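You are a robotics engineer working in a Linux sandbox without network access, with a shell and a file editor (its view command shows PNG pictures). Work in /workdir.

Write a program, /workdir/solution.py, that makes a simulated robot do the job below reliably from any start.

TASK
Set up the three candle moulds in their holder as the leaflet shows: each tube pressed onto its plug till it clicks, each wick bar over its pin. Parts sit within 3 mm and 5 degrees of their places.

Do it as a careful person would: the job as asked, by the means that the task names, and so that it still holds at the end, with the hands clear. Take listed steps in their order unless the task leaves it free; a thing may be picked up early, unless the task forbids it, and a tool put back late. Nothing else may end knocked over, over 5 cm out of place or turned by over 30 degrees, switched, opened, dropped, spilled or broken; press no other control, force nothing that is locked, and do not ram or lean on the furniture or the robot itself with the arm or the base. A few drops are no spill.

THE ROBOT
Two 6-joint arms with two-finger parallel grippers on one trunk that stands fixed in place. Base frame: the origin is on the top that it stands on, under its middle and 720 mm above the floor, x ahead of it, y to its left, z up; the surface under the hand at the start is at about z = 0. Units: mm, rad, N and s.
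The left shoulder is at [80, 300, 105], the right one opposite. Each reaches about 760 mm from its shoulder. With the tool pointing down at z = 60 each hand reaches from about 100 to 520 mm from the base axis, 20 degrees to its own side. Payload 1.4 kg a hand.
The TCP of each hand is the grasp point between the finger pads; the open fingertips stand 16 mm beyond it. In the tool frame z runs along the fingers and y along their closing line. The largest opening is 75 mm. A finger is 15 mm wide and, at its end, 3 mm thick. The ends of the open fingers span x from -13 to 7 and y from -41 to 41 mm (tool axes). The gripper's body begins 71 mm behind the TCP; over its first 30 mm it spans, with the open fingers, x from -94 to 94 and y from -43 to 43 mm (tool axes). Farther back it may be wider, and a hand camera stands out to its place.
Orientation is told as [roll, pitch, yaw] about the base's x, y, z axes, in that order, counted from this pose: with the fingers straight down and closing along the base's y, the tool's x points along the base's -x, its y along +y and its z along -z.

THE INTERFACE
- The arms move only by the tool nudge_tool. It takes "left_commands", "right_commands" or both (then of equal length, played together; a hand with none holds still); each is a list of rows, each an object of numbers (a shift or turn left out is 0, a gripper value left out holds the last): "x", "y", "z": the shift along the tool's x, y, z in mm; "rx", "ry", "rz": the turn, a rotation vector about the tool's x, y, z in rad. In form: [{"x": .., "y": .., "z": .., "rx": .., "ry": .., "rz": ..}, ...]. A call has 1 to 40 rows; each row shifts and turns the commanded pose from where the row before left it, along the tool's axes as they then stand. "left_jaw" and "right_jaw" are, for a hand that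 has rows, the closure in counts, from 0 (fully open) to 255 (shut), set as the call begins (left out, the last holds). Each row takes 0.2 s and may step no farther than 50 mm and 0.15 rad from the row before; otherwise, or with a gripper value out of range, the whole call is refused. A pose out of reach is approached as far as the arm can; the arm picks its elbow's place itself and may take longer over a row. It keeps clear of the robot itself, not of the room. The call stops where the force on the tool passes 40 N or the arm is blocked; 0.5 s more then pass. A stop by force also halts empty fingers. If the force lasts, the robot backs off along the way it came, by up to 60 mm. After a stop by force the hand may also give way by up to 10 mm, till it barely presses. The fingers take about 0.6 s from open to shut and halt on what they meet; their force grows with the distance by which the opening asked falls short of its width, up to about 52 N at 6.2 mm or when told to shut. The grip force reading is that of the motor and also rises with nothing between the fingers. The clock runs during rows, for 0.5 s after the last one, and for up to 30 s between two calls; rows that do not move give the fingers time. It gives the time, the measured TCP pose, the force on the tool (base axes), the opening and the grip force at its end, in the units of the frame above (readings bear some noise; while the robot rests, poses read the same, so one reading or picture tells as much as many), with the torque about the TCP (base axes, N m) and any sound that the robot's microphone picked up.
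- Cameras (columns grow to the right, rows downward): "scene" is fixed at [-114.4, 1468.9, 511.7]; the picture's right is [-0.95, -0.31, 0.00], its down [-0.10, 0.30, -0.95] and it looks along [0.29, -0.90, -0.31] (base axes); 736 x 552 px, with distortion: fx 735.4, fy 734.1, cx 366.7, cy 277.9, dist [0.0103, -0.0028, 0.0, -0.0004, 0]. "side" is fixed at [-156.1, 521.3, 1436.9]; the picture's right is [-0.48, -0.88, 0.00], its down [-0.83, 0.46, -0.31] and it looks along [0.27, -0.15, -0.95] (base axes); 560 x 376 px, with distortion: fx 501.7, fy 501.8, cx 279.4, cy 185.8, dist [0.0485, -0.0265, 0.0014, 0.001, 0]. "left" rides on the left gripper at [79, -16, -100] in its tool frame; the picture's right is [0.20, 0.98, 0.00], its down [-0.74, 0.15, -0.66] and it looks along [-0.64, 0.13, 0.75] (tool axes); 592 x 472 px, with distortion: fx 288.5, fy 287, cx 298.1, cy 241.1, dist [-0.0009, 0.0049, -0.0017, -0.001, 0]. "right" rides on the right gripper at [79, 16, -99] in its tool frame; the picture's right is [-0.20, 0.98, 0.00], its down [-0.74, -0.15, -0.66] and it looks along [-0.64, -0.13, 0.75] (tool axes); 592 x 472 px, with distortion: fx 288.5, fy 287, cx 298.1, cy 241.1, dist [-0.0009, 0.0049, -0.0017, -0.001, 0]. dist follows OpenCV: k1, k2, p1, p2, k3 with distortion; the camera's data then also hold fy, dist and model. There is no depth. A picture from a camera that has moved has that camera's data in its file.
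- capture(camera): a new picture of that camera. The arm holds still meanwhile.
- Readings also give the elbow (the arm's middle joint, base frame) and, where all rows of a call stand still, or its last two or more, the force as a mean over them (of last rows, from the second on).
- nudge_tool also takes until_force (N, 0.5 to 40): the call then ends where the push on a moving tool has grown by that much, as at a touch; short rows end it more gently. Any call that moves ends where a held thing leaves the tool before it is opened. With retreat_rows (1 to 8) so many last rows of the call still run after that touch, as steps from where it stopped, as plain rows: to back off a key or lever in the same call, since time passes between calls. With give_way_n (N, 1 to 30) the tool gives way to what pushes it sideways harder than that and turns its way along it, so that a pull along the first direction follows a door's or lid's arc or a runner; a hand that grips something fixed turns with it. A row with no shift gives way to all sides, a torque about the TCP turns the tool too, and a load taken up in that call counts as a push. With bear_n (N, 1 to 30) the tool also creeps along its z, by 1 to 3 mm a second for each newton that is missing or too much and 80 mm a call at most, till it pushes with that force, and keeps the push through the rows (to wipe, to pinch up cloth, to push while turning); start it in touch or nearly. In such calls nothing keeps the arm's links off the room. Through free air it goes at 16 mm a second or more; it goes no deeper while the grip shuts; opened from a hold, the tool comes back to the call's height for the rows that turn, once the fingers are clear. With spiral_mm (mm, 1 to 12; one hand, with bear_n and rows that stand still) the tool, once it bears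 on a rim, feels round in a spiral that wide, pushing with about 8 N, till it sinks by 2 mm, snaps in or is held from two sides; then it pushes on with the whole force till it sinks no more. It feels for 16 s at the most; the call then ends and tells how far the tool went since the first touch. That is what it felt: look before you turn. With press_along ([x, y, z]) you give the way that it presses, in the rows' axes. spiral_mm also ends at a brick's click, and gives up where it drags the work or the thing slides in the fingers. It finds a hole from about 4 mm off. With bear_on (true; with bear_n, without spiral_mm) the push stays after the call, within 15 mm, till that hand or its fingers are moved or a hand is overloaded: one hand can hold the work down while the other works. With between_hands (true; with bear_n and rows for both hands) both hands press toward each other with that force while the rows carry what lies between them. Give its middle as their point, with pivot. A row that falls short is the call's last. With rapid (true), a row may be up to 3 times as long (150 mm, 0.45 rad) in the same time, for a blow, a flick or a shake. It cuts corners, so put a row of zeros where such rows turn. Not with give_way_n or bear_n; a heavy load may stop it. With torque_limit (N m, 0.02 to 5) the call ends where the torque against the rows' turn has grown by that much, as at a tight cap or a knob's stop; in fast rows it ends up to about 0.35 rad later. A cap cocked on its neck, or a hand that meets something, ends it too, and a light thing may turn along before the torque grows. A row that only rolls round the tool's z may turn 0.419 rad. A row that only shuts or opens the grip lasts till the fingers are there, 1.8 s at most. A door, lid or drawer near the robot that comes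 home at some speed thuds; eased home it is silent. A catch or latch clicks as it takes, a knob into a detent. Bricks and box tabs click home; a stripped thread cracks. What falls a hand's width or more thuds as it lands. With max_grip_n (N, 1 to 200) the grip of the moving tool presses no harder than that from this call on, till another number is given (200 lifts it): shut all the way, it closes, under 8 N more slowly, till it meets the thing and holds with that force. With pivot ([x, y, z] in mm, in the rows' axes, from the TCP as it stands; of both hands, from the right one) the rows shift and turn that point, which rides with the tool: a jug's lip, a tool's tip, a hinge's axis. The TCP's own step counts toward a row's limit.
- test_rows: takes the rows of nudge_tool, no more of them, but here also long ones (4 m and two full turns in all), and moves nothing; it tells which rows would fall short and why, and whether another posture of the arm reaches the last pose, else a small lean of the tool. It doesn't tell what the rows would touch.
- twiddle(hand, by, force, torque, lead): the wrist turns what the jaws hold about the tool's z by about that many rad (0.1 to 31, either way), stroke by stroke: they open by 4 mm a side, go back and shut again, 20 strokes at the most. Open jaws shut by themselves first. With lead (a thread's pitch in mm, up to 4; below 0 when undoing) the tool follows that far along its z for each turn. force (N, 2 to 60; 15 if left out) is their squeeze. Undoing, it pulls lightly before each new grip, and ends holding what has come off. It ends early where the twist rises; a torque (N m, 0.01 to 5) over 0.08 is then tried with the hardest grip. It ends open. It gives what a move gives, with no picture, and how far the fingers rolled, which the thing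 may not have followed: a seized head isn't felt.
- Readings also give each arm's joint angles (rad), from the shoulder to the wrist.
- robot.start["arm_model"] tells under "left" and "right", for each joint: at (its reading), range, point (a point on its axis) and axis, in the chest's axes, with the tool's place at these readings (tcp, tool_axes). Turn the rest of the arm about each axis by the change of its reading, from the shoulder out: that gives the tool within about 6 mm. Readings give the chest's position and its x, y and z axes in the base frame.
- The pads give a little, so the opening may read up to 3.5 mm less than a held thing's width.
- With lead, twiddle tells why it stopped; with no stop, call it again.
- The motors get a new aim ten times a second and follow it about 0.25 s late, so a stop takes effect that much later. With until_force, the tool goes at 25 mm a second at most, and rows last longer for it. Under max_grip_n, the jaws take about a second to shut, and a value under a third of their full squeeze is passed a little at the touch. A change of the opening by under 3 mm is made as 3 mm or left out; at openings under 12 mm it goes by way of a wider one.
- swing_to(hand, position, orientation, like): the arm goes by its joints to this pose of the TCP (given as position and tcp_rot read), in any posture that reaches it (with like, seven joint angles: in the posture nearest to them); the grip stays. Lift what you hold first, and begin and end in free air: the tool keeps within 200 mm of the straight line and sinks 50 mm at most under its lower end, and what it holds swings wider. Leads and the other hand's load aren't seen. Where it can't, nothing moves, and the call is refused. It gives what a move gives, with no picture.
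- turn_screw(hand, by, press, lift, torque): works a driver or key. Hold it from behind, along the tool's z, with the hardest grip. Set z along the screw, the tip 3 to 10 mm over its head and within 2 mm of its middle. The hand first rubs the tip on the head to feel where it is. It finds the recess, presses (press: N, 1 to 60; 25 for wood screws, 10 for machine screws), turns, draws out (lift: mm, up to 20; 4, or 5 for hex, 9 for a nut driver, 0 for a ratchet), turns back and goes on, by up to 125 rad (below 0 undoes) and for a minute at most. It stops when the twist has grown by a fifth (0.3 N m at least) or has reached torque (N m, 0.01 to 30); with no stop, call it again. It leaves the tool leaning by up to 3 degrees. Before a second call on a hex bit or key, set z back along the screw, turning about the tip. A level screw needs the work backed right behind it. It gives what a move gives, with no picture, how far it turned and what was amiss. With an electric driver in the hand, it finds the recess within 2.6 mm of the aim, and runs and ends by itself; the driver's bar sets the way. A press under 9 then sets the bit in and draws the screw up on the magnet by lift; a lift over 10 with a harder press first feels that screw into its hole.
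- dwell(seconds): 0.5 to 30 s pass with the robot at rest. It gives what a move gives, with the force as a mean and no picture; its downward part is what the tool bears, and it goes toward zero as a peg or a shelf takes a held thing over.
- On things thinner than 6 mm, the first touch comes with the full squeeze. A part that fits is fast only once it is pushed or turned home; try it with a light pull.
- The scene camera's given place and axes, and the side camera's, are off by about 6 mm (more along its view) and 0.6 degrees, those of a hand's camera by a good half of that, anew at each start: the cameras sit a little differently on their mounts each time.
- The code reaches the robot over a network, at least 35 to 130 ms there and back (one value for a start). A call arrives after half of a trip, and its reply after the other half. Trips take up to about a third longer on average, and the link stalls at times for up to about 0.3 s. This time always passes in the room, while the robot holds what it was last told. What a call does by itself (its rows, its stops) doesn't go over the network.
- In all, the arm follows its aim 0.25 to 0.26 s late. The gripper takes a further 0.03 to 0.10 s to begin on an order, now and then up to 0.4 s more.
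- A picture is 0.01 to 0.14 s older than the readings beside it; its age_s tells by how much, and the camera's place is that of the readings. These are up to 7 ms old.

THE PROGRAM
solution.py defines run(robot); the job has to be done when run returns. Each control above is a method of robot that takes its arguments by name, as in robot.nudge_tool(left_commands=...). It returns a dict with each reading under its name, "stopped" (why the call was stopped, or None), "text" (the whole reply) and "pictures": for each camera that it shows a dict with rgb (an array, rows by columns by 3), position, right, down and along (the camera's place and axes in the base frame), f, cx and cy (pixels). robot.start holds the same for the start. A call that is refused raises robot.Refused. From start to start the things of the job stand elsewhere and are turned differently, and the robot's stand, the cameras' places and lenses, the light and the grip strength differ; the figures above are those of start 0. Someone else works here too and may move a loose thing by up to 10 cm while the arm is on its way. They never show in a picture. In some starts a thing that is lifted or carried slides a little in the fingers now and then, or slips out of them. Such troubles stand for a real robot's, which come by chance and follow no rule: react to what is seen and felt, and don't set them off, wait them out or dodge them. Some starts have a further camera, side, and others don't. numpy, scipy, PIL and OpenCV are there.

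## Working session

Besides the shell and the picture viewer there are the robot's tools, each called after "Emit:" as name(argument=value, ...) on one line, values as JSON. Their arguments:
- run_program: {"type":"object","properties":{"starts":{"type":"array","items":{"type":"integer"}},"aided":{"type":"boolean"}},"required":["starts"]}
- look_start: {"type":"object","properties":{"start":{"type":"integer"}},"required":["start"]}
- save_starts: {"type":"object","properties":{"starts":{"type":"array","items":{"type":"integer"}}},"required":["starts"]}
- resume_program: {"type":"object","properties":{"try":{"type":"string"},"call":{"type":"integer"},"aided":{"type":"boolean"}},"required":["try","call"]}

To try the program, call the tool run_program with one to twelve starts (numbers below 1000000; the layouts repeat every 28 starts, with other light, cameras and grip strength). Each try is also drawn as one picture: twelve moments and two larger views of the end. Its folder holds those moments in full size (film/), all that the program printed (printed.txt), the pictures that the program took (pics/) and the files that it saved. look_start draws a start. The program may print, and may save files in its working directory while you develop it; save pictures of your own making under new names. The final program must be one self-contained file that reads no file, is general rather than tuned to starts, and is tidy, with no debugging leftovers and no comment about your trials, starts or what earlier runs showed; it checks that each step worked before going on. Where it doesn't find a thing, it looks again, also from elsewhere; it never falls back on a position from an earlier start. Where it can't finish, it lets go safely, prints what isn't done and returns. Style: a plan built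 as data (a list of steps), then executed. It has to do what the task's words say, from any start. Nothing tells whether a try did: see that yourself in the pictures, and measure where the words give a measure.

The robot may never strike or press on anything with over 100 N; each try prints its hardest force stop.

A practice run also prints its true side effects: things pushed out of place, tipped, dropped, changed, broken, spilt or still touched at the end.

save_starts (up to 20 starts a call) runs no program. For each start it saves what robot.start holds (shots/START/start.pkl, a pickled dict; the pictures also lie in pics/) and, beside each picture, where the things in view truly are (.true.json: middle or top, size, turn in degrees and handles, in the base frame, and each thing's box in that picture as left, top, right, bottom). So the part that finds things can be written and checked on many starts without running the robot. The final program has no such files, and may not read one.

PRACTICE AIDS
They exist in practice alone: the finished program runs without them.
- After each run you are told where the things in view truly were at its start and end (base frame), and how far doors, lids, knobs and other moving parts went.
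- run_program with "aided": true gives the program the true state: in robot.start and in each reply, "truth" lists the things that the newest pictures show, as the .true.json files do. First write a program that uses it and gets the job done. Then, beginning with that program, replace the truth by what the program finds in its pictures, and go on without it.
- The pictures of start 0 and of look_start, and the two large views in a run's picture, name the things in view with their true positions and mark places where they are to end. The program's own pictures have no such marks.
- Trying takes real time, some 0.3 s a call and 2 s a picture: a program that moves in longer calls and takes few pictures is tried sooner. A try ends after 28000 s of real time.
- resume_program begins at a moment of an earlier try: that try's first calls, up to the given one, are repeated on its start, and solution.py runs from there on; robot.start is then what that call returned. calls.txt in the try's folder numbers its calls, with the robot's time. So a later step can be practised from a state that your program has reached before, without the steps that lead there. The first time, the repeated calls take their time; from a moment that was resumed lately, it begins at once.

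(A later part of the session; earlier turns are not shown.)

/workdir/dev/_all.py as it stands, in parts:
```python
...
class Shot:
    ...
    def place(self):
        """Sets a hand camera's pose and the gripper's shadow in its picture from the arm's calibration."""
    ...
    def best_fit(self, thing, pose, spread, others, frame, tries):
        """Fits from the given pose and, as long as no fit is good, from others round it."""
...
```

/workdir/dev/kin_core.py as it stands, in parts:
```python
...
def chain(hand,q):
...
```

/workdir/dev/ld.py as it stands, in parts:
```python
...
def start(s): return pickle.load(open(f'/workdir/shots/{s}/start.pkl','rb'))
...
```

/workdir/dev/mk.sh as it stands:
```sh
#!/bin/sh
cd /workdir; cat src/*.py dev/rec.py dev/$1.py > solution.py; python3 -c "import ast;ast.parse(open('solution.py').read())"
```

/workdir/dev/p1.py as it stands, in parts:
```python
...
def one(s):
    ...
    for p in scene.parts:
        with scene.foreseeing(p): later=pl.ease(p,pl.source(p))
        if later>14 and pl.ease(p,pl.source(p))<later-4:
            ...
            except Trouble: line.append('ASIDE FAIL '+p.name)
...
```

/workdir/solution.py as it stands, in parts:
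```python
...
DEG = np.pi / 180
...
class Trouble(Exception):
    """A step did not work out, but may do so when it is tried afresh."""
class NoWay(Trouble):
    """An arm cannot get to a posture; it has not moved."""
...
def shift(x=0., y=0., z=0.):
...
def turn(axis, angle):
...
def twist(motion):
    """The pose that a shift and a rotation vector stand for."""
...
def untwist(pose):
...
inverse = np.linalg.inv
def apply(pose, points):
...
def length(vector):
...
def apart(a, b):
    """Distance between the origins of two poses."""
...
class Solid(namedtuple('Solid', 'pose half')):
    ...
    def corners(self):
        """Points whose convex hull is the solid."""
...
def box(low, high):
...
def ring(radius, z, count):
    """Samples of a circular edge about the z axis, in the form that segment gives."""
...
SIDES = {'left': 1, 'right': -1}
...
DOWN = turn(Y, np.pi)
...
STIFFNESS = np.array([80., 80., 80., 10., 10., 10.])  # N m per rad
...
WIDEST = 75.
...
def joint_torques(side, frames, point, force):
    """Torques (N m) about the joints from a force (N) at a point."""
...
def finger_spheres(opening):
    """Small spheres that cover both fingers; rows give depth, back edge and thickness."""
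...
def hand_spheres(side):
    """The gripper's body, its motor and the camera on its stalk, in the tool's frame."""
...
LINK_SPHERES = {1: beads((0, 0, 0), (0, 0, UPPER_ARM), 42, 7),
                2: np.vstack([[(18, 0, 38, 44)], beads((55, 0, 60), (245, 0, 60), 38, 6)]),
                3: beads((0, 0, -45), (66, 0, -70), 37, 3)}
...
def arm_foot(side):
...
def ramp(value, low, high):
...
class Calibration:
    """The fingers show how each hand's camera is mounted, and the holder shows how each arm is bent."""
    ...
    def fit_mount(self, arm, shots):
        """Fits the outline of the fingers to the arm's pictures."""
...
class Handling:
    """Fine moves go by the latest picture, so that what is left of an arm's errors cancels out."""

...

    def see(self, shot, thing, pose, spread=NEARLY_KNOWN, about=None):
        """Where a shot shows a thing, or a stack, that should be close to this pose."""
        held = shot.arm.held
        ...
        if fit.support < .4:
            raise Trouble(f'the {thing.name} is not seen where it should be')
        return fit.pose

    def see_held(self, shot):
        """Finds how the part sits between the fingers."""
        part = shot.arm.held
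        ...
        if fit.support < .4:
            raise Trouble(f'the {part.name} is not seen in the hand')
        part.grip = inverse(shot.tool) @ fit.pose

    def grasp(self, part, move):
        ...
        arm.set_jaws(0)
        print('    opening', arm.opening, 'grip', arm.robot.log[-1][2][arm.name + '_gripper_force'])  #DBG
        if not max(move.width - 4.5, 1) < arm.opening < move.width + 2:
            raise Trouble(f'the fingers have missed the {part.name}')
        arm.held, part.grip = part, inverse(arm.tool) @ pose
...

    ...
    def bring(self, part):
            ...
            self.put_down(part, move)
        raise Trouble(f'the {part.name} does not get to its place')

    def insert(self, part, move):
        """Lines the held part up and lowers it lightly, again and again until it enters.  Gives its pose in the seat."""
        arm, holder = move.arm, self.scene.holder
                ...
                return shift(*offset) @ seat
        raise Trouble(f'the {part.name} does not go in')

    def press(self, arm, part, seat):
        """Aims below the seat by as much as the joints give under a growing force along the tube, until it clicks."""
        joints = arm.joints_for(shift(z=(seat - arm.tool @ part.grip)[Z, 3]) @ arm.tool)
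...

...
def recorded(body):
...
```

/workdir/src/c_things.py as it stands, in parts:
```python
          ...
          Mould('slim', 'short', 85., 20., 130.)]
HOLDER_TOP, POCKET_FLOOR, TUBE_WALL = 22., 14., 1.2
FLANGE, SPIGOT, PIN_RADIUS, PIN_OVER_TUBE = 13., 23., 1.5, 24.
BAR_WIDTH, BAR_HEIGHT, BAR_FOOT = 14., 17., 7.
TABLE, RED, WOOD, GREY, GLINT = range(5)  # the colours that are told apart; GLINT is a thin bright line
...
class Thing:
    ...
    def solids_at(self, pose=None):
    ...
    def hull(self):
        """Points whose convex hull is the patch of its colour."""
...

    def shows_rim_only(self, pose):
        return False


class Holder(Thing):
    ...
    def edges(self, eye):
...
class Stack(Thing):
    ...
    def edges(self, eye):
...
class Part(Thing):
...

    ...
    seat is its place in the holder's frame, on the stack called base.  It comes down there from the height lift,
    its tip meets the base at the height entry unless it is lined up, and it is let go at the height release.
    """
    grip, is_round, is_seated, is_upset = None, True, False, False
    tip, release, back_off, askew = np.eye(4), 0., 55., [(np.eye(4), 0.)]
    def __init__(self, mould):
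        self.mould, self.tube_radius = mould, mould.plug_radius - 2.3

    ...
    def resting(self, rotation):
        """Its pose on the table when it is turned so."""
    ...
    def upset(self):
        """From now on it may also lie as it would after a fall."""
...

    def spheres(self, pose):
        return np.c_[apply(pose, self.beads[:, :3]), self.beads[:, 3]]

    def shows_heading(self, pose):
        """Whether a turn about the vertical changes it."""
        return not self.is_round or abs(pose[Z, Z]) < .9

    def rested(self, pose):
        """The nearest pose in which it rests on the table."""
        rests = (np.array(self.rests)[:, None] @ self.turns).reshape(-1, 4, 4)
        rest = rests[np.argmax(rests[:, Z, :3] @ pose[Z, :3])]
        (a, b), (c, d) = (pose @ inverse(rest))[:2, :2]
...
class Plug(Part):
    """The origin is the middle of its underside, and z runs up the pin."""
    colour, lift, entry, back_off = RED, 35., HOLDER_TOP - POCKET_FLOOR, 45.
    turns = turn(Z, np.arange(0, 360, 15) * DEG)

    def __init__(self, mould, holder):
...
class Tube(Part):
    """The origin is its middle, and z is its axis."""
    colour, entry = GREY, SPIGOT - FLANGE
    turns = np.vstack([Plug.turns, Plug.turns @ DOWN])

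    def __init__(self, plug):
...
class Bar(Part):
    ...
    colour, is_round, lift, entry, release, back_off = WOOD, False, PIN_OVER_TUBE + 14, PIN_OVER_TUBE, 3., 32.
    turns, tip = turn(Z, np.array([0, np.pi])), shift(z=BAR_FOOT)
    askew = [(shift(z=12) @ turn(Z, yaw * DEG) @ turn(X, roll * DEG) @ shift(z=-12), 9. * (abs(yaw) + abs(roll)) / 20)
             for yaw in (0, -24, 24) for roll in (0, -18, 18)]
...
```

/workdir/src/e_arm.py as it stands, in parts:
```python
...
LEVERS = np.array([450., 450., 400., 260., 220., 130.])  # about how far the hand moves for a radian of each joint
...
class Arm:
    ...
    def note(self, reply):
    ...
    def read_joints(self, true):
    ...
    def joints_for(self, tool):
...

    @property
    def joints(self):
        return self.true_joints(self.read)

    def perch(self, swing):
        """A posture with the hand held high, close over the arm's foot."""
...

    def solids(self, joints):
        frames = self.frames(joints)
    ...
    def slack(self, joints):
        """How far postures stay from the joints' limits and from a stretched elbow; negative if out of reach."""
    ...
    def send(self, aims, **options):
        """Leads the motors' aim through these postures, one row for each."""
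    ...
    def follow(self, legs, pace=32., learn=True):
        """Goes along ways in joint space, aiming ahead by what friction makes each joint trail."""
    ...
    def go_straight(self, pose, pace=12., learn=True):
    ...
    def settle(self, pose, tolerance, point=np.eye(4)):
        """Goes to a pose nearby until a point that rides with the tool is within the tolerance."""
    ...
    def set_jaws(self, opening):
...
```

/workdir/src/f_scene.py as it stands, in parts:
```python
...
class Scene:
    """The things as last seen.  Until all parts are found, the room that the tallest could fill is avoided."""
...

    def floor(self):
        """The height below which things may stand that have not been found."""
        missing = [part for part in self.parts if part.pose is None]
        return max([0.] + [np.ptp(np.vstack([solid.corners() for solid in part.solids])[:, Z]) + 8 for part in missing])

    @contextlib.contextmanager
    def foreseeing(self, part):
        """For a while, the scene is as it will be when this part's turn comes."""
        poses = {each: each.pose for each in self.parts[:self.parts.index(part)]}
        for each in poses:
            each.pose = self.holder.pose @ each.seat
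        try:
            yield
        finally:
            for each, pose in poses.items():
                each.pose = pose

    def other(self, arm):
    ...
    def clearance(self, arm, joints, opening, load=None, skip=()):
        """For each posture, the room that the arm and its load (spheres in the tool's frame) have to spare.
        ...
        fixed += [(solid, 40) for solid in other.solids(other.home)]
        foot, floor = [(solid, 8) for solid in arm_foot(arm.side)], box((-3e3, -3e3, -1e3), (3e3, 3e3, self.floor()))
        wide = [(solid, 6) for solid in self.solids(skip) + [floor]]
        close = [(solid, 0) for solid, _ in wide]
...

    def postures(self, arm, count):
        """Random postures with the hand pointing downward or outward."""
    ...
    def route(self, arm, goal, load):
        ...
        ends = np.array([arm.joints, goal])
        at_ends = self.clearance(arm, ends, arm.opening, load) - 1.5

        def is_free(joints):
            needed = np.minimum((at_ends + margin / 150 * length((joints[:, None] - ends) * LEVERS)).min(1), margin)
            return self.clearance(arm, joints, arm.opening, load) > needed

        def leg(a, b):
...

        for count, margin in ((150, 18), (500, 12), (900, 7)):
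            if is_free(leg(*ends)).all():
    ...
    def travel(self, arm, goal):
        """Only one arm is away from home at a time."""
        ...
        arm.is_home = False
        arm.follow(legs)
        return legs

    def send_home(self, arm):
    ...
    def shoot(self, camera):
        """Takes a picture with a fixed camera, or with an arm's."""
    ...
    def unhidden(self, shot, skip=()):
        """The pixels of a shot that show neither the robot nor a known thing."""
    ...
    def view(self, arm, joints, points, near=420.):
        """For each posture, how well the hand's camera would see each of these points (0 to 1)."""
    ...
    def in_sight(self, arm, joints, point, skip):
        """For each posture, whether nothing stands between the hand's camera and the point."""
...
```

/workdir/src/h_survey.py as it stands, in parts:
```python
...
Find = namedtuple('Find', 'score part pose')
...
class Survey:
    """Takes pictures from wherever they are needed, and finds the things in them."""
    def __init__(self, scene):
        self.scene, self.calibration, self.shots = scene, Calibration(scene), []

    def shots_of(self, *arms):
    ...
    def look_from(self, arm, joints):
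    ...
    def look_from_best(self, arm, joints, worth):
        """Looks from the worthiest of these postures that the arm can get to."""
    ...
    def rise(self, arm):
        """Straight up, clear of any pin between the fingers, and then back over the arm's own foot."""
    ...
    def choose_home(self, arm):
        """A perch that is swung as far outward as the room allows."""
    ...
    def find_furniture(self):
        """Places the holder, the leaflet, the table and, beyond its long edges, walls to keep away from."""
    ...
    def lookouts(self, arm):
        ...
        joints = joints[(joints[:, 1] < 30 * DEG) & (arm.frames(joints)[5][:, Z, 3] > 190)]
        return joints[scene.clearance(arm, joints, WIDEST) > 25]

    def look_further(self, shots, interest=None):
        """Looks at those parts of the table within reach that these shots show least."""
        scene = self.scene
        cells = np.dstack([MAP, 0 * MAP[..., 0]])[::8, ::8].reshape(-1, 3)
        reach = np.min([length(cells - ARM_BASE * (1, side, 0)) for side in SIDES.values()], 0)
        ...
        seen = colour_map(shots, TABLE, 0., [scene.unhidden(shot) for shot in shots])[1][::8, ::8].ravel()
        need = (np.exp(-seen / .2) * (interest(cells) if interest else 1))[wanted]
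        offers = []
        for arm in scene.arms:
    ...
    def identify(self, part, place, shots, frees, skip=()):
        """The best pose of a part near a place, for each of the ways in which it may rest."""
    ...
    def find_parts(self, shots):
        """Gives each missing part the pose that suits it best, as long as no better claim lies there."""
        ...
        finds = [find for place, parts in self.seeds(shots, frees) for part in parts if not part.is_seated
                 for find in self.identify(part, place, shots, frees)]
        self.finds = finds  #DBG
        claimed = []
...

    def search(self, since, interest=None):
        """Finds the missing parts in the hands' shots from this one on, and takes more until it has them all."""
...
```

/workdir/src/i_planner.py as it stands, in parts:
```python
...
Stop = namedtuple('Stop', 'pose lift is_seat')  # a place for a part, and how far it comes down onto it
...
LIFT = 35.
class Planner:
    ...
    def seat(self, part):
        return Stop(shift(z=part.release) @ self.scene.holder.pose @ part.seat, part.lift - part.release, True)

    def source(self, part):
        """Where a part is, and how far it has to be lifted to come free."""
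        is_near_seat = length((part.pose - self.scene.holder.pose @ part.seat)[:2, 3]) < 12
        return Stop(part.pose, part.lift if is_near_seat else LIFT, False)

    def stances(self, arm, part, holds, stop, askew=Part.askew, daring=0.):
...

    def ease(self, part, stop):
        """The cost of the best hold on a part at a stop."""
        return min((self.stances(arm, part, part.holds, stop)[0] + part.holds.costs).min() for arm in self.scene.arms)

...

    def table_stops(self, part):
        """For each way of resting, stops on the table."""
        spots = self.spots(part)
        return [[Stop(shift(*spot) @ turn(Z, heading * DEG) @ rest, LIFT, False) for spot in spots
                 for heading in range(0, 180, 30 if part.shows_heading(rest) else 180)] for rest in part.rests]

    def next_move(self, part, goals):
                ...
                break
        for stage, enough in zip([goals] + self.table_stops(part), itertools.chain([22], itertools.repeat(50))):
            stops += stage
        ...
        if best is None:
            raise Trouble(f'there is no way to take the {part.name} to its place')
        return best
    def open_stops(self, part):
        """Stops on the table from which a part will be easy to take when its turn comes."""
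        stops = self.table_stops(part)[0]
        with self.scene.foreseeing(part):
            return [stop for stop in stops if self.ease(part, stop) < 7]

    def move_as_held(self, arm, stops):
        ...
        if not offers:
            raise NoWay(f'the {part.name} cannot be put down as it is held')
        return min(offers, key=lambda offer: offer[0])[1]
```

```bash
cd /workdir && rm -rf bak/src_b && cp -r src bak/src_b && python3 - <<'E'
import re
def sub(f,a,b,n=1):
    s=open(f).read();assert s.count(a)>=1,(f,a);open(f,'w').write(s.replace(a,b) if n==0 else s.replace(a,b,n))
f='src/c_things.py'
sub(f,"HOLDER_TOP, POCKET_FLOOR, TUBE_WALL = 22., 14., 1.2","HOLDER_TOP, POCKET_FLOOR, TUBE_WALL = 22., 14., 2.")
sub(f,"mould.plug_radius - 2.3","mould.plug_radius - 2")
sub(f,'''    def shows_rim_only(self, pose):
        return False

''','''    def shows_heading(self, pose):
        """Whether a turn about the vertical is to be told from its edges."""
        return False

    def shows_rim_only(self, pose):
        return False

''')
sub(f,'''        """Whether a turn about the vertical changes it."""
''','')
sub(f,'''    its tip meets the base at the height entry unless it is lined up, and it is let go at the height release.
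    """''','''    its tip meets the base at the height entry unless it is lined up, and it is let go at the height release.
    leeway is how far it may then seem to be off: sideways, in height, in tilt and in heading.
    """''')
sub(f,'''    def spheres(self, pose):''','''    def sits_well(self, offset):
        motion = np.abs(untwist(offset))
        return all(np.less((length(motion[:2]), motion[2], length(motion[3:5]), motion[5]), self.leeway))

    def spheres(self, pose):''')
sub(f,'''    turns = turn(Z, np.arange(0, 360, 15) * DEG)
''','''    turns, leeway = turn(Z, np.arange(0, 360, 15) * DEG), (2.5, 2.2, 3 * DEG, np.inf)
''')
sub(f,'''    turns = np.vstack([Plug.turns, Plug.turns @ DOWN])
''','''    turns, leeway = np.vstack([Plug.turns, Plug.turns @ DOWN]), (3, 2.5, 3 * DEG, np.inf)
''')
sub(f,'''    turns, tip = turn(Z, np.array([0, np.pi])), shift(z=BAR_FOOT)
''','''    turns, tip, leeway = turn(Z, np.array([0, np.pi])), shift(z=BAR_FOOT), (3, 2.5, 4 * DEG, 3 * DEG)
''')

f='src/f_scene.py'
sub(f,'''    def floor(self):
        """The height below which things may stand that have not been found."""
        missing = [part for part in self.parts if part.pose is None]
        return max([0.] + [np.ptp(np.vstack([solid.corners() for solid in part.solids])[:, Z]) + 8 for part in missing])

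    @contextlib.contextmanager
    def foreseeing(self, part):
        """For a while, the scene is as it will be when this part's turn comes."""
        poses = {each: each.pose for each in self.parts[:self.parts.index(part)]}
        for each in poses:
            each.pose = self.holder.pose @ each.seat
        try:
            yield
        finally:
            for each, pose in poses.items():
                each.pose = pose
''','''    def missing(self):
        return [part for part in self.parts if part.pose is None]

    def seat(self, part):
        return self.holder.pose @ part.seat

    @contextlib.contextmanager
    def supposing(self, poses):
        """For a while, these things have these poses."""
        actual = {thing: thing.pose for thing in poses}
        try:
            for thing in poses:
                thing.pose = poses[thing]
            yield
        finally:
            for thing in poses:
                thing.pose = actual[thing]

    def foreseeing(self, part):
        """For a while, the scene is as it will be when this part's turn comes."""
        return self.supposing({each: self.seat(each) for each in self.parts[:self.parts.index(part)]})
''')
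sub(f,'''        foot, floor = [(solid, 8) for solid in arm_foot(arm.side)], box((-3e3, -3e3, -1e3), (3e3, 3e3, self.floor()))
''','''        foot, floor = [(solid, 8) for solid in arm_foot(arm.side)], box((-3e3, -3e3, -1e3), (3e3, 3e3, 0))
''')
sub(f,'''    def postures(self, arm, count):''','''    def headroom(self, arm, joints):
        """For each posture, how far the arm stays above the height that missing parts may reach."""
        heights = [np.ptp(np.vstack([solid.corners() for solid in part.solids])[:, Z]) for part in self.missing()]
        if not heights:
            return np.full(len(joints), 1e3)
        frames = arm.frames(joints)
        groups = [(2, LINK_SPHERES[2]), (3, LINK_SPHERES[3]), (5, hand_spheres(arm.side)), (5, finger_spheres(WIDEST)[::3])]
        return np.min([(apply(frames[link], spheres[:, :3])[..., Z] - spheres[:, 3]).min(1)
                       for link, spheres in groups], 0) - max(heights) - 8

    def postures(self, arm, count):''')
sub(f,'''        at_ends = self.clearance(arm, ends, arm.opening, load) - 1.5

        def is_free(joints):
            needed = np.minimum((at_ends + margin / 150 * length((joints[:, None] - ends) * LEVERS)).min(1), margin)
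            return self.clearance(arm, joints, arm.opening, load) > needed
''','''
        def rooms(joints):
            return np.array([self.clearance(arm, joints, arm.opening, load), self.headroom(arm, joints)])

        def is_free(joints):
            """Where an end has little room, the way has to gain room as it leaves that end."""
            gain = np.multiply.outer([margin / 150, margin / 45], length((joints[:, None] - ends) * LEVERS))
            return np.all(rooms(joints) > np.minimum((at_ends[:, None] + gain).min(2), margin), 0)
''')
sub(f,'''        for count, margin in ((150, 18)''','''        at_ends = rooms(ends) - 1.5
        for count, margin in ((150, 18)''')
sub(f,'''        arm.follow(legs)
        return legs
''','''        arm.follow(legs)
''')

f='src/h_survey.py'
s=open(f).read()
s=s[:s.index('    def search(self')]+'''    def lose(self, part, clue, *shots):
        """A part is gone, perhaps to near this point.  Only these shots and later ones can tell where it is."""
        part.pose, part.is_seated, self.clue, self.shots = None, False, clue, list(shots)

    def search(self):
        """Finds the missing parts in the hands' shots, and takes more shots until it has them all."""
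        scene = self.scene
        for _ in range(14):
            if scene.missing() and self.shots_of(*scene.arms):
                self.find_parts(self.shots_of(*scene.arms))
            if not scene.missing():
                return
            print('   missing', [part.name for part in scene.missing()])  #DBG
            self.look_further()
        self.shots = []
        raise Trouble(f'not found: {", ".join(part.name for part in scene.missing())}')

    def look_at(self, part, arm, joints):
        """Looks at a part from a posture close to this one, other than the one that the arm is in."""
        scene = self.scene
        noise = scene.random.normal(size=(1500, 6)) * scene.random.uniform(10, 110, (1500, 1)) / LEVERS
        noise = noise[(arm.slack(joints + noise) > 4 * DEG) & (arm.frames(joints + noise)[5][:, Z, 3] > 110)]
        noise = noise[scene.clearance(arm, joints + noise, WIDEST) > 22]
        joints, points = joints + noise, apply(part.pose, part.hull())
        if not len(joints):
            joints, noise = self.lookouts(arm), np.zeros(6)
        worth = scene.view(arm, joints, points[::3], 220.).mean(1) ** 3 * scene.in_sight(arm, joints, points.mean(0), [part])
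        worth *= 2 + scene.view(arm, joints, points.mean(0) + ring(90, 0, 12)[:, 0]).mean(1) - length(noise * LEVERS) / 400
        return self.look_from_best(arm, joints, worth * ramp(length((joints - arm.joints) * LEVERS), 0, 80))

    def inspect(self, part, arm, joints):
        """Makes sure of a part on the table.  If it is gone, or is not what it seemed, it is sought."""
        scene, last = self.scene, part.pose
        shot = self.look_at(part, arm, joints)
        kin = [other for other in scene.parts if other.colour == part.colour and not other.is_seated]
        finds = [find for other in kin for find in self.identify(other, last[:2, 3], [shot], [scene.unhidden(shot, [part])], [part])
                 if other is part or not other.shows_rim_only(find.pose)]
        best = max(finds, key=lambda find: find.score, default=Find(0, part, last))
        print('    inspect', part.name, [(f.part.name, round(float(f.score), 2)) for f in finds], best.pose[:2, 3] - last[:2, 3])  #DBG
        self.lose(part, (best.part.pose if best.score > .62 else last)[:3, 3], shot)
        if best.score > .62:
            best.part.pose = best.pose
        self.search()

    def raise_hands(self):
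        scene = self.scene
        for arm in scene.arms:
            self.shots.append(scene.shoot(arm))
            self.rise(arm)
        self.shots += [scene.shoot(name) for name in scene.robot.start['pictures'] if name not in SIDES]

    def look_round(self):
        """Looks about from over the arms' feet, where nothing can stand, until the furniture is found."""
        scene = self.scene
        for swings, wrist in (((70, 35, 0), 0), ((52, 18), -20), ((80, 45, 10), 15)):
            for arm in scene.arms:
                for swing in swings:
                    self.look_from(arm, arm.perch(swing * DEG) + wrist * DEG * np.eye(6)[3])
                scene.send_home(arm)
                self.calibration.fit_mount(arm, self.shots_of(arm))
            self.find_furniture()
            if scene.holder.pose is not None and scene.leaflet.pose is not None:
                break
        if scene.holder.pose is None:
            raise Trouble('the holder is not found')
        for arm in scene.arms:
            self.choose_home(arm)
            scene.send_home(arm)

    def survey_table(self):
        self.find_furniture()
        for _ in range(4):
            self.look_further()
        self.find_furniture()
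        self.search()
'''
open(f,'w').write(s)
sub(f,"        self.scene, self.calibration, self.shots = scene, Calibration(scene), []","        self.scene, self.calibration, self.shots, self.clue = scene, Calibration(scene), [], None")
sub(f,"        return joints[scene.clearance(arm, joints, WIDEST) > 25]","        return joints[np.minimum(scene.clearance(arm, joints, WIDEST), scene.headroom(arm, joints)) > 25]")
sub(f,'''    def look_further(self, shots, interest=None):
        """Looks at those parts of the table within reach that these shots show least."""
        scene = self.scene
''','''    def look_further(self):
        """Looks at those parts of the table within reach that the shots show least, above all near the clue."""
        scene, shots = self.scene, self.shots_of(*self.scene.arms)
''')
sub(f,'''        need = (np.exp(-seen / .2) * (interest(cells) if interest else 1))[wanted]
''','''        interest = 1 if self.clue is None else .05 + np.exp(-(length((cells - self.clue)[:, :2]) / 160) ** 2)
        need = (np.exp(-seen / .2) * interest)[wanted]
''')
sub(f,'''                 for find in self.identify(part, place, shots, frees)]
''','''                 for find in self.identify(part, place, shots, frees) if part.pose is None or not part.shows_rim_only(find.pose)]
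''')

f='src/i_planner.py'
sub(f,'''        return Stop(shift(z=part.release) @ self.scene.holder.pose @ part.seat, part.lift - part.release, True)
''','''        return Stop(shift(z=part.release) @ self.scene.seat(part), part.lift - part.release, True)

    def is_near_seat(self, part, pose):
        return length((pose - self.scene.seat(part))[:2, 3]) < 12
''')
sub(f,'''        is_near_seat = length((part.pose - self.scene.holder.pose @ part.seat)[:2, 3]) < 12
        return Stop(part.pose, part.lift if is_near_seat else LIFT, False)
''','''        return Stop(part.pose, part.lift if self.is_near_seat(part, part.pose) else LIFT, False)
''')
sub(f,'''    def ease(self, part, stop):
        """The cost of the best hold on a part at a stop."""
''','''    def effort(self, part, stop=None):
        """The cost of the best hold on a part at a stop, or where it is."""
        stop = stop or self.source(part)
''')
sub(f,"self.ease(part, stop) < 7","self.effort(part, stop) < 7")
sub(f,'''    def table_stops(self, part):
        """For each way of resting, stops on the table."""
''','''    def table_stops(self, part, rests):
        """For each of these ways of resting, stops on the table."""
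''')
sub(f,"else 180)] for rest in part.rests]","else 180)] for rest in rests]")
sub(f,"[goals] + self.table_stops(part),","[goals] + self.table_stops(part, part.rests),")
sub(f,"stops = self.table_stops(part)[0]","stops = self.table_stops(part, part.rests)[0]")
sub(f,"raise Trouble(f'there is no way to take the","raise NoWay(f'there is no way to take the")
E
cat > src/j_handling.py <<'E'
# ---------------------------------------------------------------- taking and placing parts

NEARLY_KNOWN = np.array([4, 4, 2, .006, .006, .05])
IN_HAND = np.array([3, .4, 3, .008, .05, .008])
IN_SEAT = np.array([2, 2, 3, .04, .04, .1])
FEELERS = [(0, 0)] * 3 + [(radius * np.cos(2.4 * k), radius * np.sin(2.4 * k)) for k in range(13) for radius in [.5 * (k + 2) ** .5]]


def mm_deg(pose):  #DBG
    return untwist(pose) * [1, 1, 1, 57.3, 57.3, 57.3]  #DBG


class Handling:
    """Fine moves go by the latest picture, so that what is left of an arm's errors cancels out."""

    def __init__(self, survey):
        self.survey, self.scene, self.planner = survey, survey.scene, Planner(survey.scene)
        self.last_stand = {}  # for each seated part, the arm that placed it and its posture afterwards

    def see(self, shot, thing, pose, spread=NEARLY_KNOWN, about=None):
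        """Where a shot shows a thing, or a stack, that should be close to this pose."""
        held = shot.arm.held
        others = self.scene.solids(getattr(thing, 'things', [thing])) + (held.solids_at(shot.tool @ held.grip) if held else [])
        frame = shift(*(pose if about is None else about)[:3, 3])
        fit = shot.best_fit(thing, pose, spread * np.r_[[1] * 5, 1 if thing.shows_heading(pose) else .02], others, frame, 5)
        print('    see', thing.name, round(fit.support, 2), fit.count, mm_deg(inverse(frame) @ fit.pose @ inverse(pose) @ frame))  #DBG
        if fit.support < .5:
            raise Trouble(f'the {thing.name} is not seen where it should be')
        return fit.pose

    def see_held(self, shot):
        """Finds how the part sits between the fingers."""
        part = shot.arm.held
        fit = shot.best_fit(part, shot.tool @ part.grip, IN_HAND, self.scene.solids(), shot.tool, 24)
        print('    held', part.name, round(fit.support, 2), fit.count, mm_deg(inverse(shot.tool) @ fit.pose @ inverse(part.grip)))  #DBG
        if fit.support < .45:
            raise Trouble(f'the {part.name} is not seen in the hand')
        part.grip = inverse(shot.tool) @ fit.pose

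    def grasp(self, part, move):
        """Closes the fingers on a part.  If it is not where it was, they draw back and it counts as lost."""
        scene, arm, pose, hold = self.scene, move.arm, move.source.pose, move.source.askew @ move.hold
        spread = IN_SEAT if self.planner.is_near_seat(part, pose) else NEARLY_KNOWN
        ready = pose @ hold @ shift(z=-part.back_off)
        scene.travel(arm, arm.joints_for(ready))
        arm.set_jaws(move.source.opening)
        try:
            for gap in (18, 0):
                pose = self.see(scene.shoot(arm), part, pose, spread)
                if stray(part, move.source.pose, pose) > 11:
                    raise Trouble(f'the {part.name} has moved')
                arm.go_straight(pose @ hold @ shift(z=-gap))
                arm.settle(pose @ hold @ shift(z=-gap), 1.5)
            arm.set_jaws(0)
            print('    opening', arm.opening, 'grip', arm.robot.log[-1][2][arm.name + '_gripper_force'])  #DBG
            if not max(move.width - 5, 1) < arm.opening < move.width + 2:
                raise Trouble(f'the fingers have missed the {part.name}')
        except Trouble:
            arm.set_jaws(move.source.opening)
            arm.go_straight(ready)
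            self.survey.lose(part, pose[:3, 3], scene.shoot(arm))
            raise
        arm.held, arm.held_width, part.grip = part, arm.opening, inverse(move.hold)
        part.grip[[X, Z], 3] = (inverse(arm.tool) @ pose @ move.source.askew)[[X, Z], 3]

    def carry(self, arm, stops):
        """Takes the held part to over one of these stops.  If it slides in the fingers, the move is made to suit."""
        part, move = arm.held, None
        for _ in range(4):
            self.see_held(self.scene.shoot(arm))
            if move and stray(part, part.grip, inverse(move.hold)) < 5:
                return move
            move = self.planner.move_as_held(arm, stops)
            self.scene.travel(arm, arm.joints_for(shift(z=move.stop.lift) @ move.target.pose @ move.hold))
        raise Trouble(f'the {part.name} keeps sliding in the fingers')

    def let_go(self, move):
        arm, part = move.arm, move.arm.held
        arm.held, part.pose = None, arm.tool @ part.grip
        arm.set_jaws(move.target.opening)
        arm.go_straight(arm.tool @ shift(z=-part.back_off))

    def put_down(self, move):
        arm, part = move.arm, move.arm.held
        goal = move.target.pose @ inverse(part.grip)
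        arm.go_straight(shift(z=7) @ goal)
        arm.settle(shift(z=7) @ goal, 1.5)
        arm.go_straight(shift(z=-1.5) @ goal, 4., learn=False)
        self.let_go(move)
        part.pose = part.rested(part.pose)

    def bring(self, part, goals):
        """Takes a part, by way of the table if need be, until it hangs over one of these stops."""
        for _ in range(5):
            move = self.planner.next_move(part, goals)
            if not self.planner.is_near_seat(part, part.pose):
                self.survey.inspect(part, move.arm, move.arm.joints_for(move.source.pose @ move.hold @ shift(z=-55)))
                move = self.planner.next_move(part, goals)
            print(len(self.scene.robot.log), 'move', part.name, move.arm.name, 'w', move.width, 'hold', move.hold[:3, 3], round(np.arcsin(-move.hold[2, 0]) / DEG), 'from', part.pose[:3, 3], 'to', move.stop.pose[:3, 3], move.stop.is_seat, self.planner.debug)  #DBG
            lift, stop = self.planner.source(part).lift, move.stop
            self.grasp(part, move)
            move.arm.go_straight(shift(z=lift) @ move.arm.tool, 18.)
            move = self.carry(move.arm, [stop])
            if any(stop is goal for goal in goals):
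                return move
            self.put_down(move)
        raise Trouble(f'the {part.name} does not get to its place')

    def set_aside(self, part):
        with contextlib.suppress(NoWay):
            self.put_down(self.bring(part, self.planner.open_stops(part)))

    def keep_within_reach(self, part):
        """Moves a part into the open if it would be hard to take once the parts before it stand in the holder."""
        self.survey.search()
        with self.scene.foreseeing(part):
            later = self.planner.effort(part)
        if later > 14 and self.planner.effort(part) < later - 4:
            self.set_aside(part)

    def uncover(self, part):
        """Moves the loose parts away that keep the fingers from this one."""
        scene, effort = self.scene, self.planner.effort(part)
        near = [other for other in scene.parts if other is not part and not other.is_seated and apart(other.pose, part.pose) < 170]
        near.sort(key=lambda other: apart(other.pose, part.pose))
        for count in range(1, len(near) + 1) if effort > 25 else ():
            with scene.supposing(dict.fromkeys(near[:count])):
                helps = self.planner.effort(part) < effort - 10
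            if helps:
                for other in near[:count]:
                    self.set_aside(other)
                return

    def insert(self, move):
        """Lines the held part up and lowers it lightly, again and again until it enters.  Gives its pose in the seat."""
        arm, part = move.arm, move.arm.held
        seat, seen = shift(z=-part.release) @ move.target.pose, self.scene.holder.pose
        for offset in FEELERS:
            arm.go_straight(shift(*offset, part.entry + 6) @ seat @ inverse(part.grip), 15.)
            shot = self.scene.shoot(arm)
            self.see_held(shot)
            seen = self.see(shot, part.base, seen, about=seat @ part.tip)
            seat = shift(*(seen @ part.seat @ part.tip - seat @ part.tip)[:3, 3]) @ seat
            goal = shift(*offset) @ seat @ inverse(part.grip)
            arm.settle(shift(z=part.entry + 5) @ goal, .8, part.grip @ part.tip)
            print('    hover', (arm.tool @ part.grip @ part.tip - seat @ part.tip)[:3, 3])  #DBG
            arm.go_straight(shift(z=part.entry - 6) @ goal, 3., learn=False)
            print(len(self.scene.robot.log), '   tap', np.round(offset, 1), (arm.tool @ part.grip @ part.tip - seat @ part.tip)[:3, 3], 'entry', part.entry, arm.force)  #DBG
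            if height(arm, seat) < part.entry - 2.5:
                return shift(*offset) @ seat
        raise Trouble(f'the {part.name} does not go in')

    def lower(self, arm, seat):
        """Lowers the held part into its seat, and works it round under a light push if it catches on the way."""
        part = arm.held
        goal = shift(z=part.release - 1.5) @ seat @ inverse(part.grip)
        arm.go_straight(goal, 5., learn=False)
        for radius, depth in ((1.2, 2), (1.8, 4), (2.4, 5)):
            print('    down', (arm.tool @ part.grip - seat)[:3, 3], arm.force)  #DBG
            if height(arm, seat) < part.release + 1.9:
                return
            circle = np.vstack([[(0, 0, 0)], ring(radius, -depth, 8)[:, 0], ring(radius / 2, -depth, 8)[:, 0], [(0, 0, 0)]])
            arm.follow([arm.joints_for(shift(*circle.T) @ goal)], radius / 1.5, learn=False)

    def press(self, arm, seat):
        """Aims below the seat by as much as the joints give under a growing force along the tube, until it clicks."""
        joints = arm.joints_for(shift(z=-height(arm, seat)) @ arm.tool)
        give = joint_torques(arm.side, arm.frames(joints), seat[:3, 3], np.array([0, 0, -1.])) / STIFFNESS
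        rest = arm.read_joints(joints)
        for force in range(4, 41, 4):
            has_clicked = arm.has_heard_click
            arm.send(np.linspace(arm.aim, rest + force * give, 5)[1:])
            print(len(self.scene.robot.log), '   press', force, mm_deg(inverse(shift(*seat[:3, 3])) @ arm.tool @ arm.held.grip @ inverse(seat) @ shift(*seat[:3, 3])), arm.force, arm.heard)  #DBG
            if has_clicked or length(arm.force) > 33:
                break
        arm.send(np.linspace(arm.aim, rest, 8)[1:])

    def check(self, part, *shots):
        """Makes sure that a part sits well on its base; in doubt it is looked at from elsewhere."""
        scene, offset = self.scene, None
        part.pose = scene.seat(part)
        for shot in itertools.chain(shots, (self.survey.look_at(part, *self.last_stand[part]) for _ in range(3))):
            with contextlib.suppress(Trouble):
                seat = self.see(shot, part.base, scene.holder.pose, about=part.pose) @ part.seat
                offset = inverse(seat) @ self.see(shot, part, seat, IN_SEAT)
                print('  check', part.name, mm_deg(offset))  #DBG
                if part.sits_well(offset):
                    part.is_seated = True
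                    return
        if offset is None:
            part.upset()
            self.survey.lose(part, part.pose[:3, 3], shot)
        else:
            part.pose, part.is_seated = part.pose @ offset, False
        raise Trouble(f'the {part.name} does not sit as it should')

    def install(self, part):
        self.survey.search()
        self.uncover(part)
        goals, is_tube = [self.planner.seat(part)], isinstance(part, Tube)
        if is_tube and stray(part, part.pose, self.scene.seat(part)) < 8:
            move = self.planner.next_move(part, goals)
            self.grasp(part, move)
            move.arm.heard, seat = '', shift(z=-2.5) @ move.arm.tool @ part.grip
        else:
            move = self.bring(part, goals)
            move.arm.heard = ''
            seat = self.insert(move)
        arm = move.arm
        (self.press if is_tube else self.lower)(arm, seat)
        self.let_go(move)
        self.last_stand[part] = arm, arm.joints
        if is_tube and not arm.has_heard_click and not part.was_pressed:
            part.pose, part.was_pressed = shift(z=2.5) @ self.scene.seat(part), True
            raise Trouble(f'the {part.name} has not clicked')
        self.check(part, self.scene.shoot(arm))

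    def confirm(self, bar):
        """Looks at a finished mould once more, and puts its bar right if it has been disturbed."""
        if bar.is_seated:
            self.check(bar)
        else:
            self.install(bar)

    def clear_hands(self):
        for arm in sorted(self.scene.arms, key=lambda arm: arm.is_home):
            self.scene.send_home(arm)

    def empty_hands(self):
        """After trouble: what is still held is put on the table, and what has fallen counts as lost."""
        for arm in self.scene.arms:
            if arm.held:
                arm.note(self.scene.robot.dwell(seconds=2))
                if not arm.has_dropped:
                    self.unload(arm)
            if arm.held:
                part, arm.held = arm.held, None
                part.upset()
                self.survey.lose(part, (arm.tool @ part.grip)[:3, 3])
                arm.set_jaws(arm.held_width + 10)

    def unload(self, arm):
        scene, part = self.scene, arm.held
        with contextlib.suppress(Trouble):
            self.see_held(scene.shoot(arm))
        if self.planner.is_near_seat(part, arm.tool @ part.grip) and height(arm, scene.seat(part)) < part.lift:
            arm.go_straight(shift(z=part.lift - height(arm, scene.seat(part))) @ arm.tool)
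        as_it_hangs = part.resting(twist(untwist(arm.tool @ part.grip) * [0, 0, 0, 1, 1, 1]))
        for rests in (part.rests, [as_it_hangs]):
            with contextlib.suppress(NoWay):
                move = self.planner.move_as_held(arm, sum(self.planner.table_stops(part, rests), []))
                scene.travel(arm, arm.joints_for(shift(z=move.stop.lift) @ move.target.pose @ move.hold))
                with contextlib.suppress(Trouble):
                    self.see_held(scene.shoot(arm))
                if rests is not part.rests:
                    part.upset()
                return self.put_down(move)
        raise Trouble(f'the {part.name} cannot be put down')


def height(arm, seat):
    """How far the held part is above a pose."""
    return (arm.tool @ arm.held.grip - seat)[Z, 3]


def stray(part, a, b):
    """By how much two poses of a part differ, at its worst point."""
    points = part.hull() if not part.is_round else np.outer([part.hull()[:, Z].min(), part.hull()[:, Z].max()], np.eye(3)[Z])
    return length(apply(a, points) - apply(b, points)).max()


E
cat > src/k_job.py <<'E'
# ---------------------------------------------------------------- the job

Step = namedtuple('Step', 'aim action arguments tries')


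def make_plan(survey, handling):
    """The leaflet's order: first the plugs, then the tubes, then the bars."""
    scene = survey.scene
    return [
        Step('raise the hands', survey.raise_hands, (), 2),
        Step('find the holder', survey.look_round, (), 2),
        *[Step(f'calibrate the {arm.name} arm', survey.study_holder, (arm,), 2) for arm in scene.arms],
        Step('find the parts', survey.survey_table, (), 3),
        *[Step(f'keep the {part.name} within reach', handling.keep_within_reach, (part,), 5) for part in scene.parts],
        *[Step(f'put the {plug.name} into its pocket', handling.install, (plug,), 8) for plug in scene.plugs],
        *[Step(f'press the {tube.name} onto its plug', handling.install, (tube,), 8) for tube in scene.tubes],
        *[Step(f'lay the {bar.name} over its pin', handling.install, (bar,), 8) for bar in scene.bars],
        *[Step(f'check the {bar.mould.name} mould', handling.confirm, (bar,), 6) for bar in scene.bars],
        Step('move the hands clear', handling.clear_hands, (), 3),
    ]


def succeeds(step, handling):
    """Tries a step, each time with empty hands, until it works or its tries are used up."""
    for _ in range(step.tries):
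        try:
            handling.empty_hands()
            step.action(*step.arguments)
            return True
        except (Trouble, handling.scene.robot.Refused, np.linalg.LinAlgError) as trouble:
            print(len(handling.scene.robot.log), end=' ')  #DBG
            print(f'Trouble in the step "{step.aim}": {trouble}')
    return False


def run(robot):
    survey = Survey(Scene(robot))
    handling = Handling(survey)
    plan = make_plan(survey, handling)
    while plan and succeeds(plan[0], handling):
        plan.pop(0)
    if plan:
        succeeds(plan[-1], handling)
        print('Not done:', '; '.join(step.aim for step in plan[:-1] or plan))
    else:
        print('The three moulds are set up.')
E
python3 - <<'E'
def sub(f,a,b,n=1):
    s=open(f).read();assert s.count(a)>=1,(f,a);open(f,'w').write(s.replace(a,b,n))
sub('/workdir/src/e_arm.py','''    def solids(self, joints):''','''    @property
    def has_heard_click(self):
        return 'snap' in self.heard or 'click' in self.heard

    def solids(self, joints):''')
sub('/workdir/src/c_things.py',"    colour, entry = GREY, SPIGOT - FLANGE\n","    colour, entry, was_pressed = GREY, SPIGOT - FLANGE, False\n")
E
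cat > dev/x3.py <<'E'
body=run
run=recorded(body)
E
sed -i 's/pl.ease(p,pl.source(p))/pl.effort(p)/g' dev/p1.py; dev/mk.sh x3; python3 -m pyflakes solution.py 2>/dev/null | head
```

```text
(no output)
```

```bash
cd /workdir && python3 - <<'E'
def sub(f,a,b,n=1):
    s=open(f).read();assert s.count(a)>=1,(f,a);open(f,'w').write(s.replace(a,b,n))
sub('src/c_things.py',"    colour, entry, was_pressed = GREY, SPIGOT - FLANGE, False\n","    colour, entry, presses, has_clicked = GREY, SPIGOT - FLANGE, 0, False\n")
sub('src/e_arm.py','''    @property
    def has_heard_click(self):
        return 'snap' in self.heard or 'click' in self.heard

''','')
f='src/j_handling.py'
s=open(f).read()
a=s.index('    def install(self');b=s.index('    def confirm(')
s=s[:a]+'''    def install(self, part):
        """Puts a plug or a bar in its place."""
        self.survey.search()
        self.uncover(part)
        move = self.bring(part, [self.planner.seat(part)])
        self.lower(move.arm, self.insert(move))
        self.let_go(move)
        self.check(part, self.scene.shoot(move.arm))

    def install_tube(self, tube):
        """A tube that already stands on its plug is only pressed.  Without a click, it is pressed once more."""
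        self.survey.search()
        self.uncover(tube)
        seat, goals = self.scene.seat(tube), [self.planner.seat(tube)]
        if tube.has_clicked or stray(tube, tube.pose, seat) < 8:
            move = self.planner.next_move(tube, goals)
            self.grasp(tube, move)
            self.press(move.arm, seat)
        else:
            move = self.bring(tube, goals)
            self.press(move.arm, self.insert(move))
        self.let_go(move)
        if not tube.has_clicked and tube.presses < 2:
            tube.pose = shift(z=2.5) @ seat
            raise Trouble(f'the {tube.name} has not clicked')
        self.check(tube, self.scene.shoot(move.arm))

'''+s[b:]
open(f,'w').write(s)
sub(f,'''        joints = arm.joints_for(shift(z=-height(arm, seat)) @ arm.tool)
''','''        tube, joints = arm.held, arm.joints_for(shift(z=-height(arm, seat)) @ arm.tool)
''')
sub(f,'''            has_clicked = arm.has_heard_click
''','''            is_last = 'snap' in arm.heard
''')
sub(f,'''            if has_clicked or length(arm.force) > 33:
                break
''','''            if is_last or length(arm.force) > 33:
                break
        tube.presses, tube.has_clicked = tube.presses + 1, tube.has_clicked or 'snap' in arm.heard
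''')
sub(f,'''        scene.travel(arm, arm.joints_for(ready))
''','''        scene.travel(arm, arm.joints_for(ready))
        arm.heard = ''
''')
sub(f,'''        arm.go_straight(arm.tool @ shift(z=-part.back_off))
''','''        arm.go_straight(arm.tool @ shift(z=-part.back_off))
        self.last_stand[part] = arm, arm.joints
''')
sub(f,"# for each seated part, the arm that placed it and its posture afterwards","# for each part, the arm that last let go of it, and its posture afterwards")
sub('src/k_job.py',"handling.install, (tube,)","handling.install_tube, (tube,)")
E
dev/mk.sh x3
```

```text
(no output)
```

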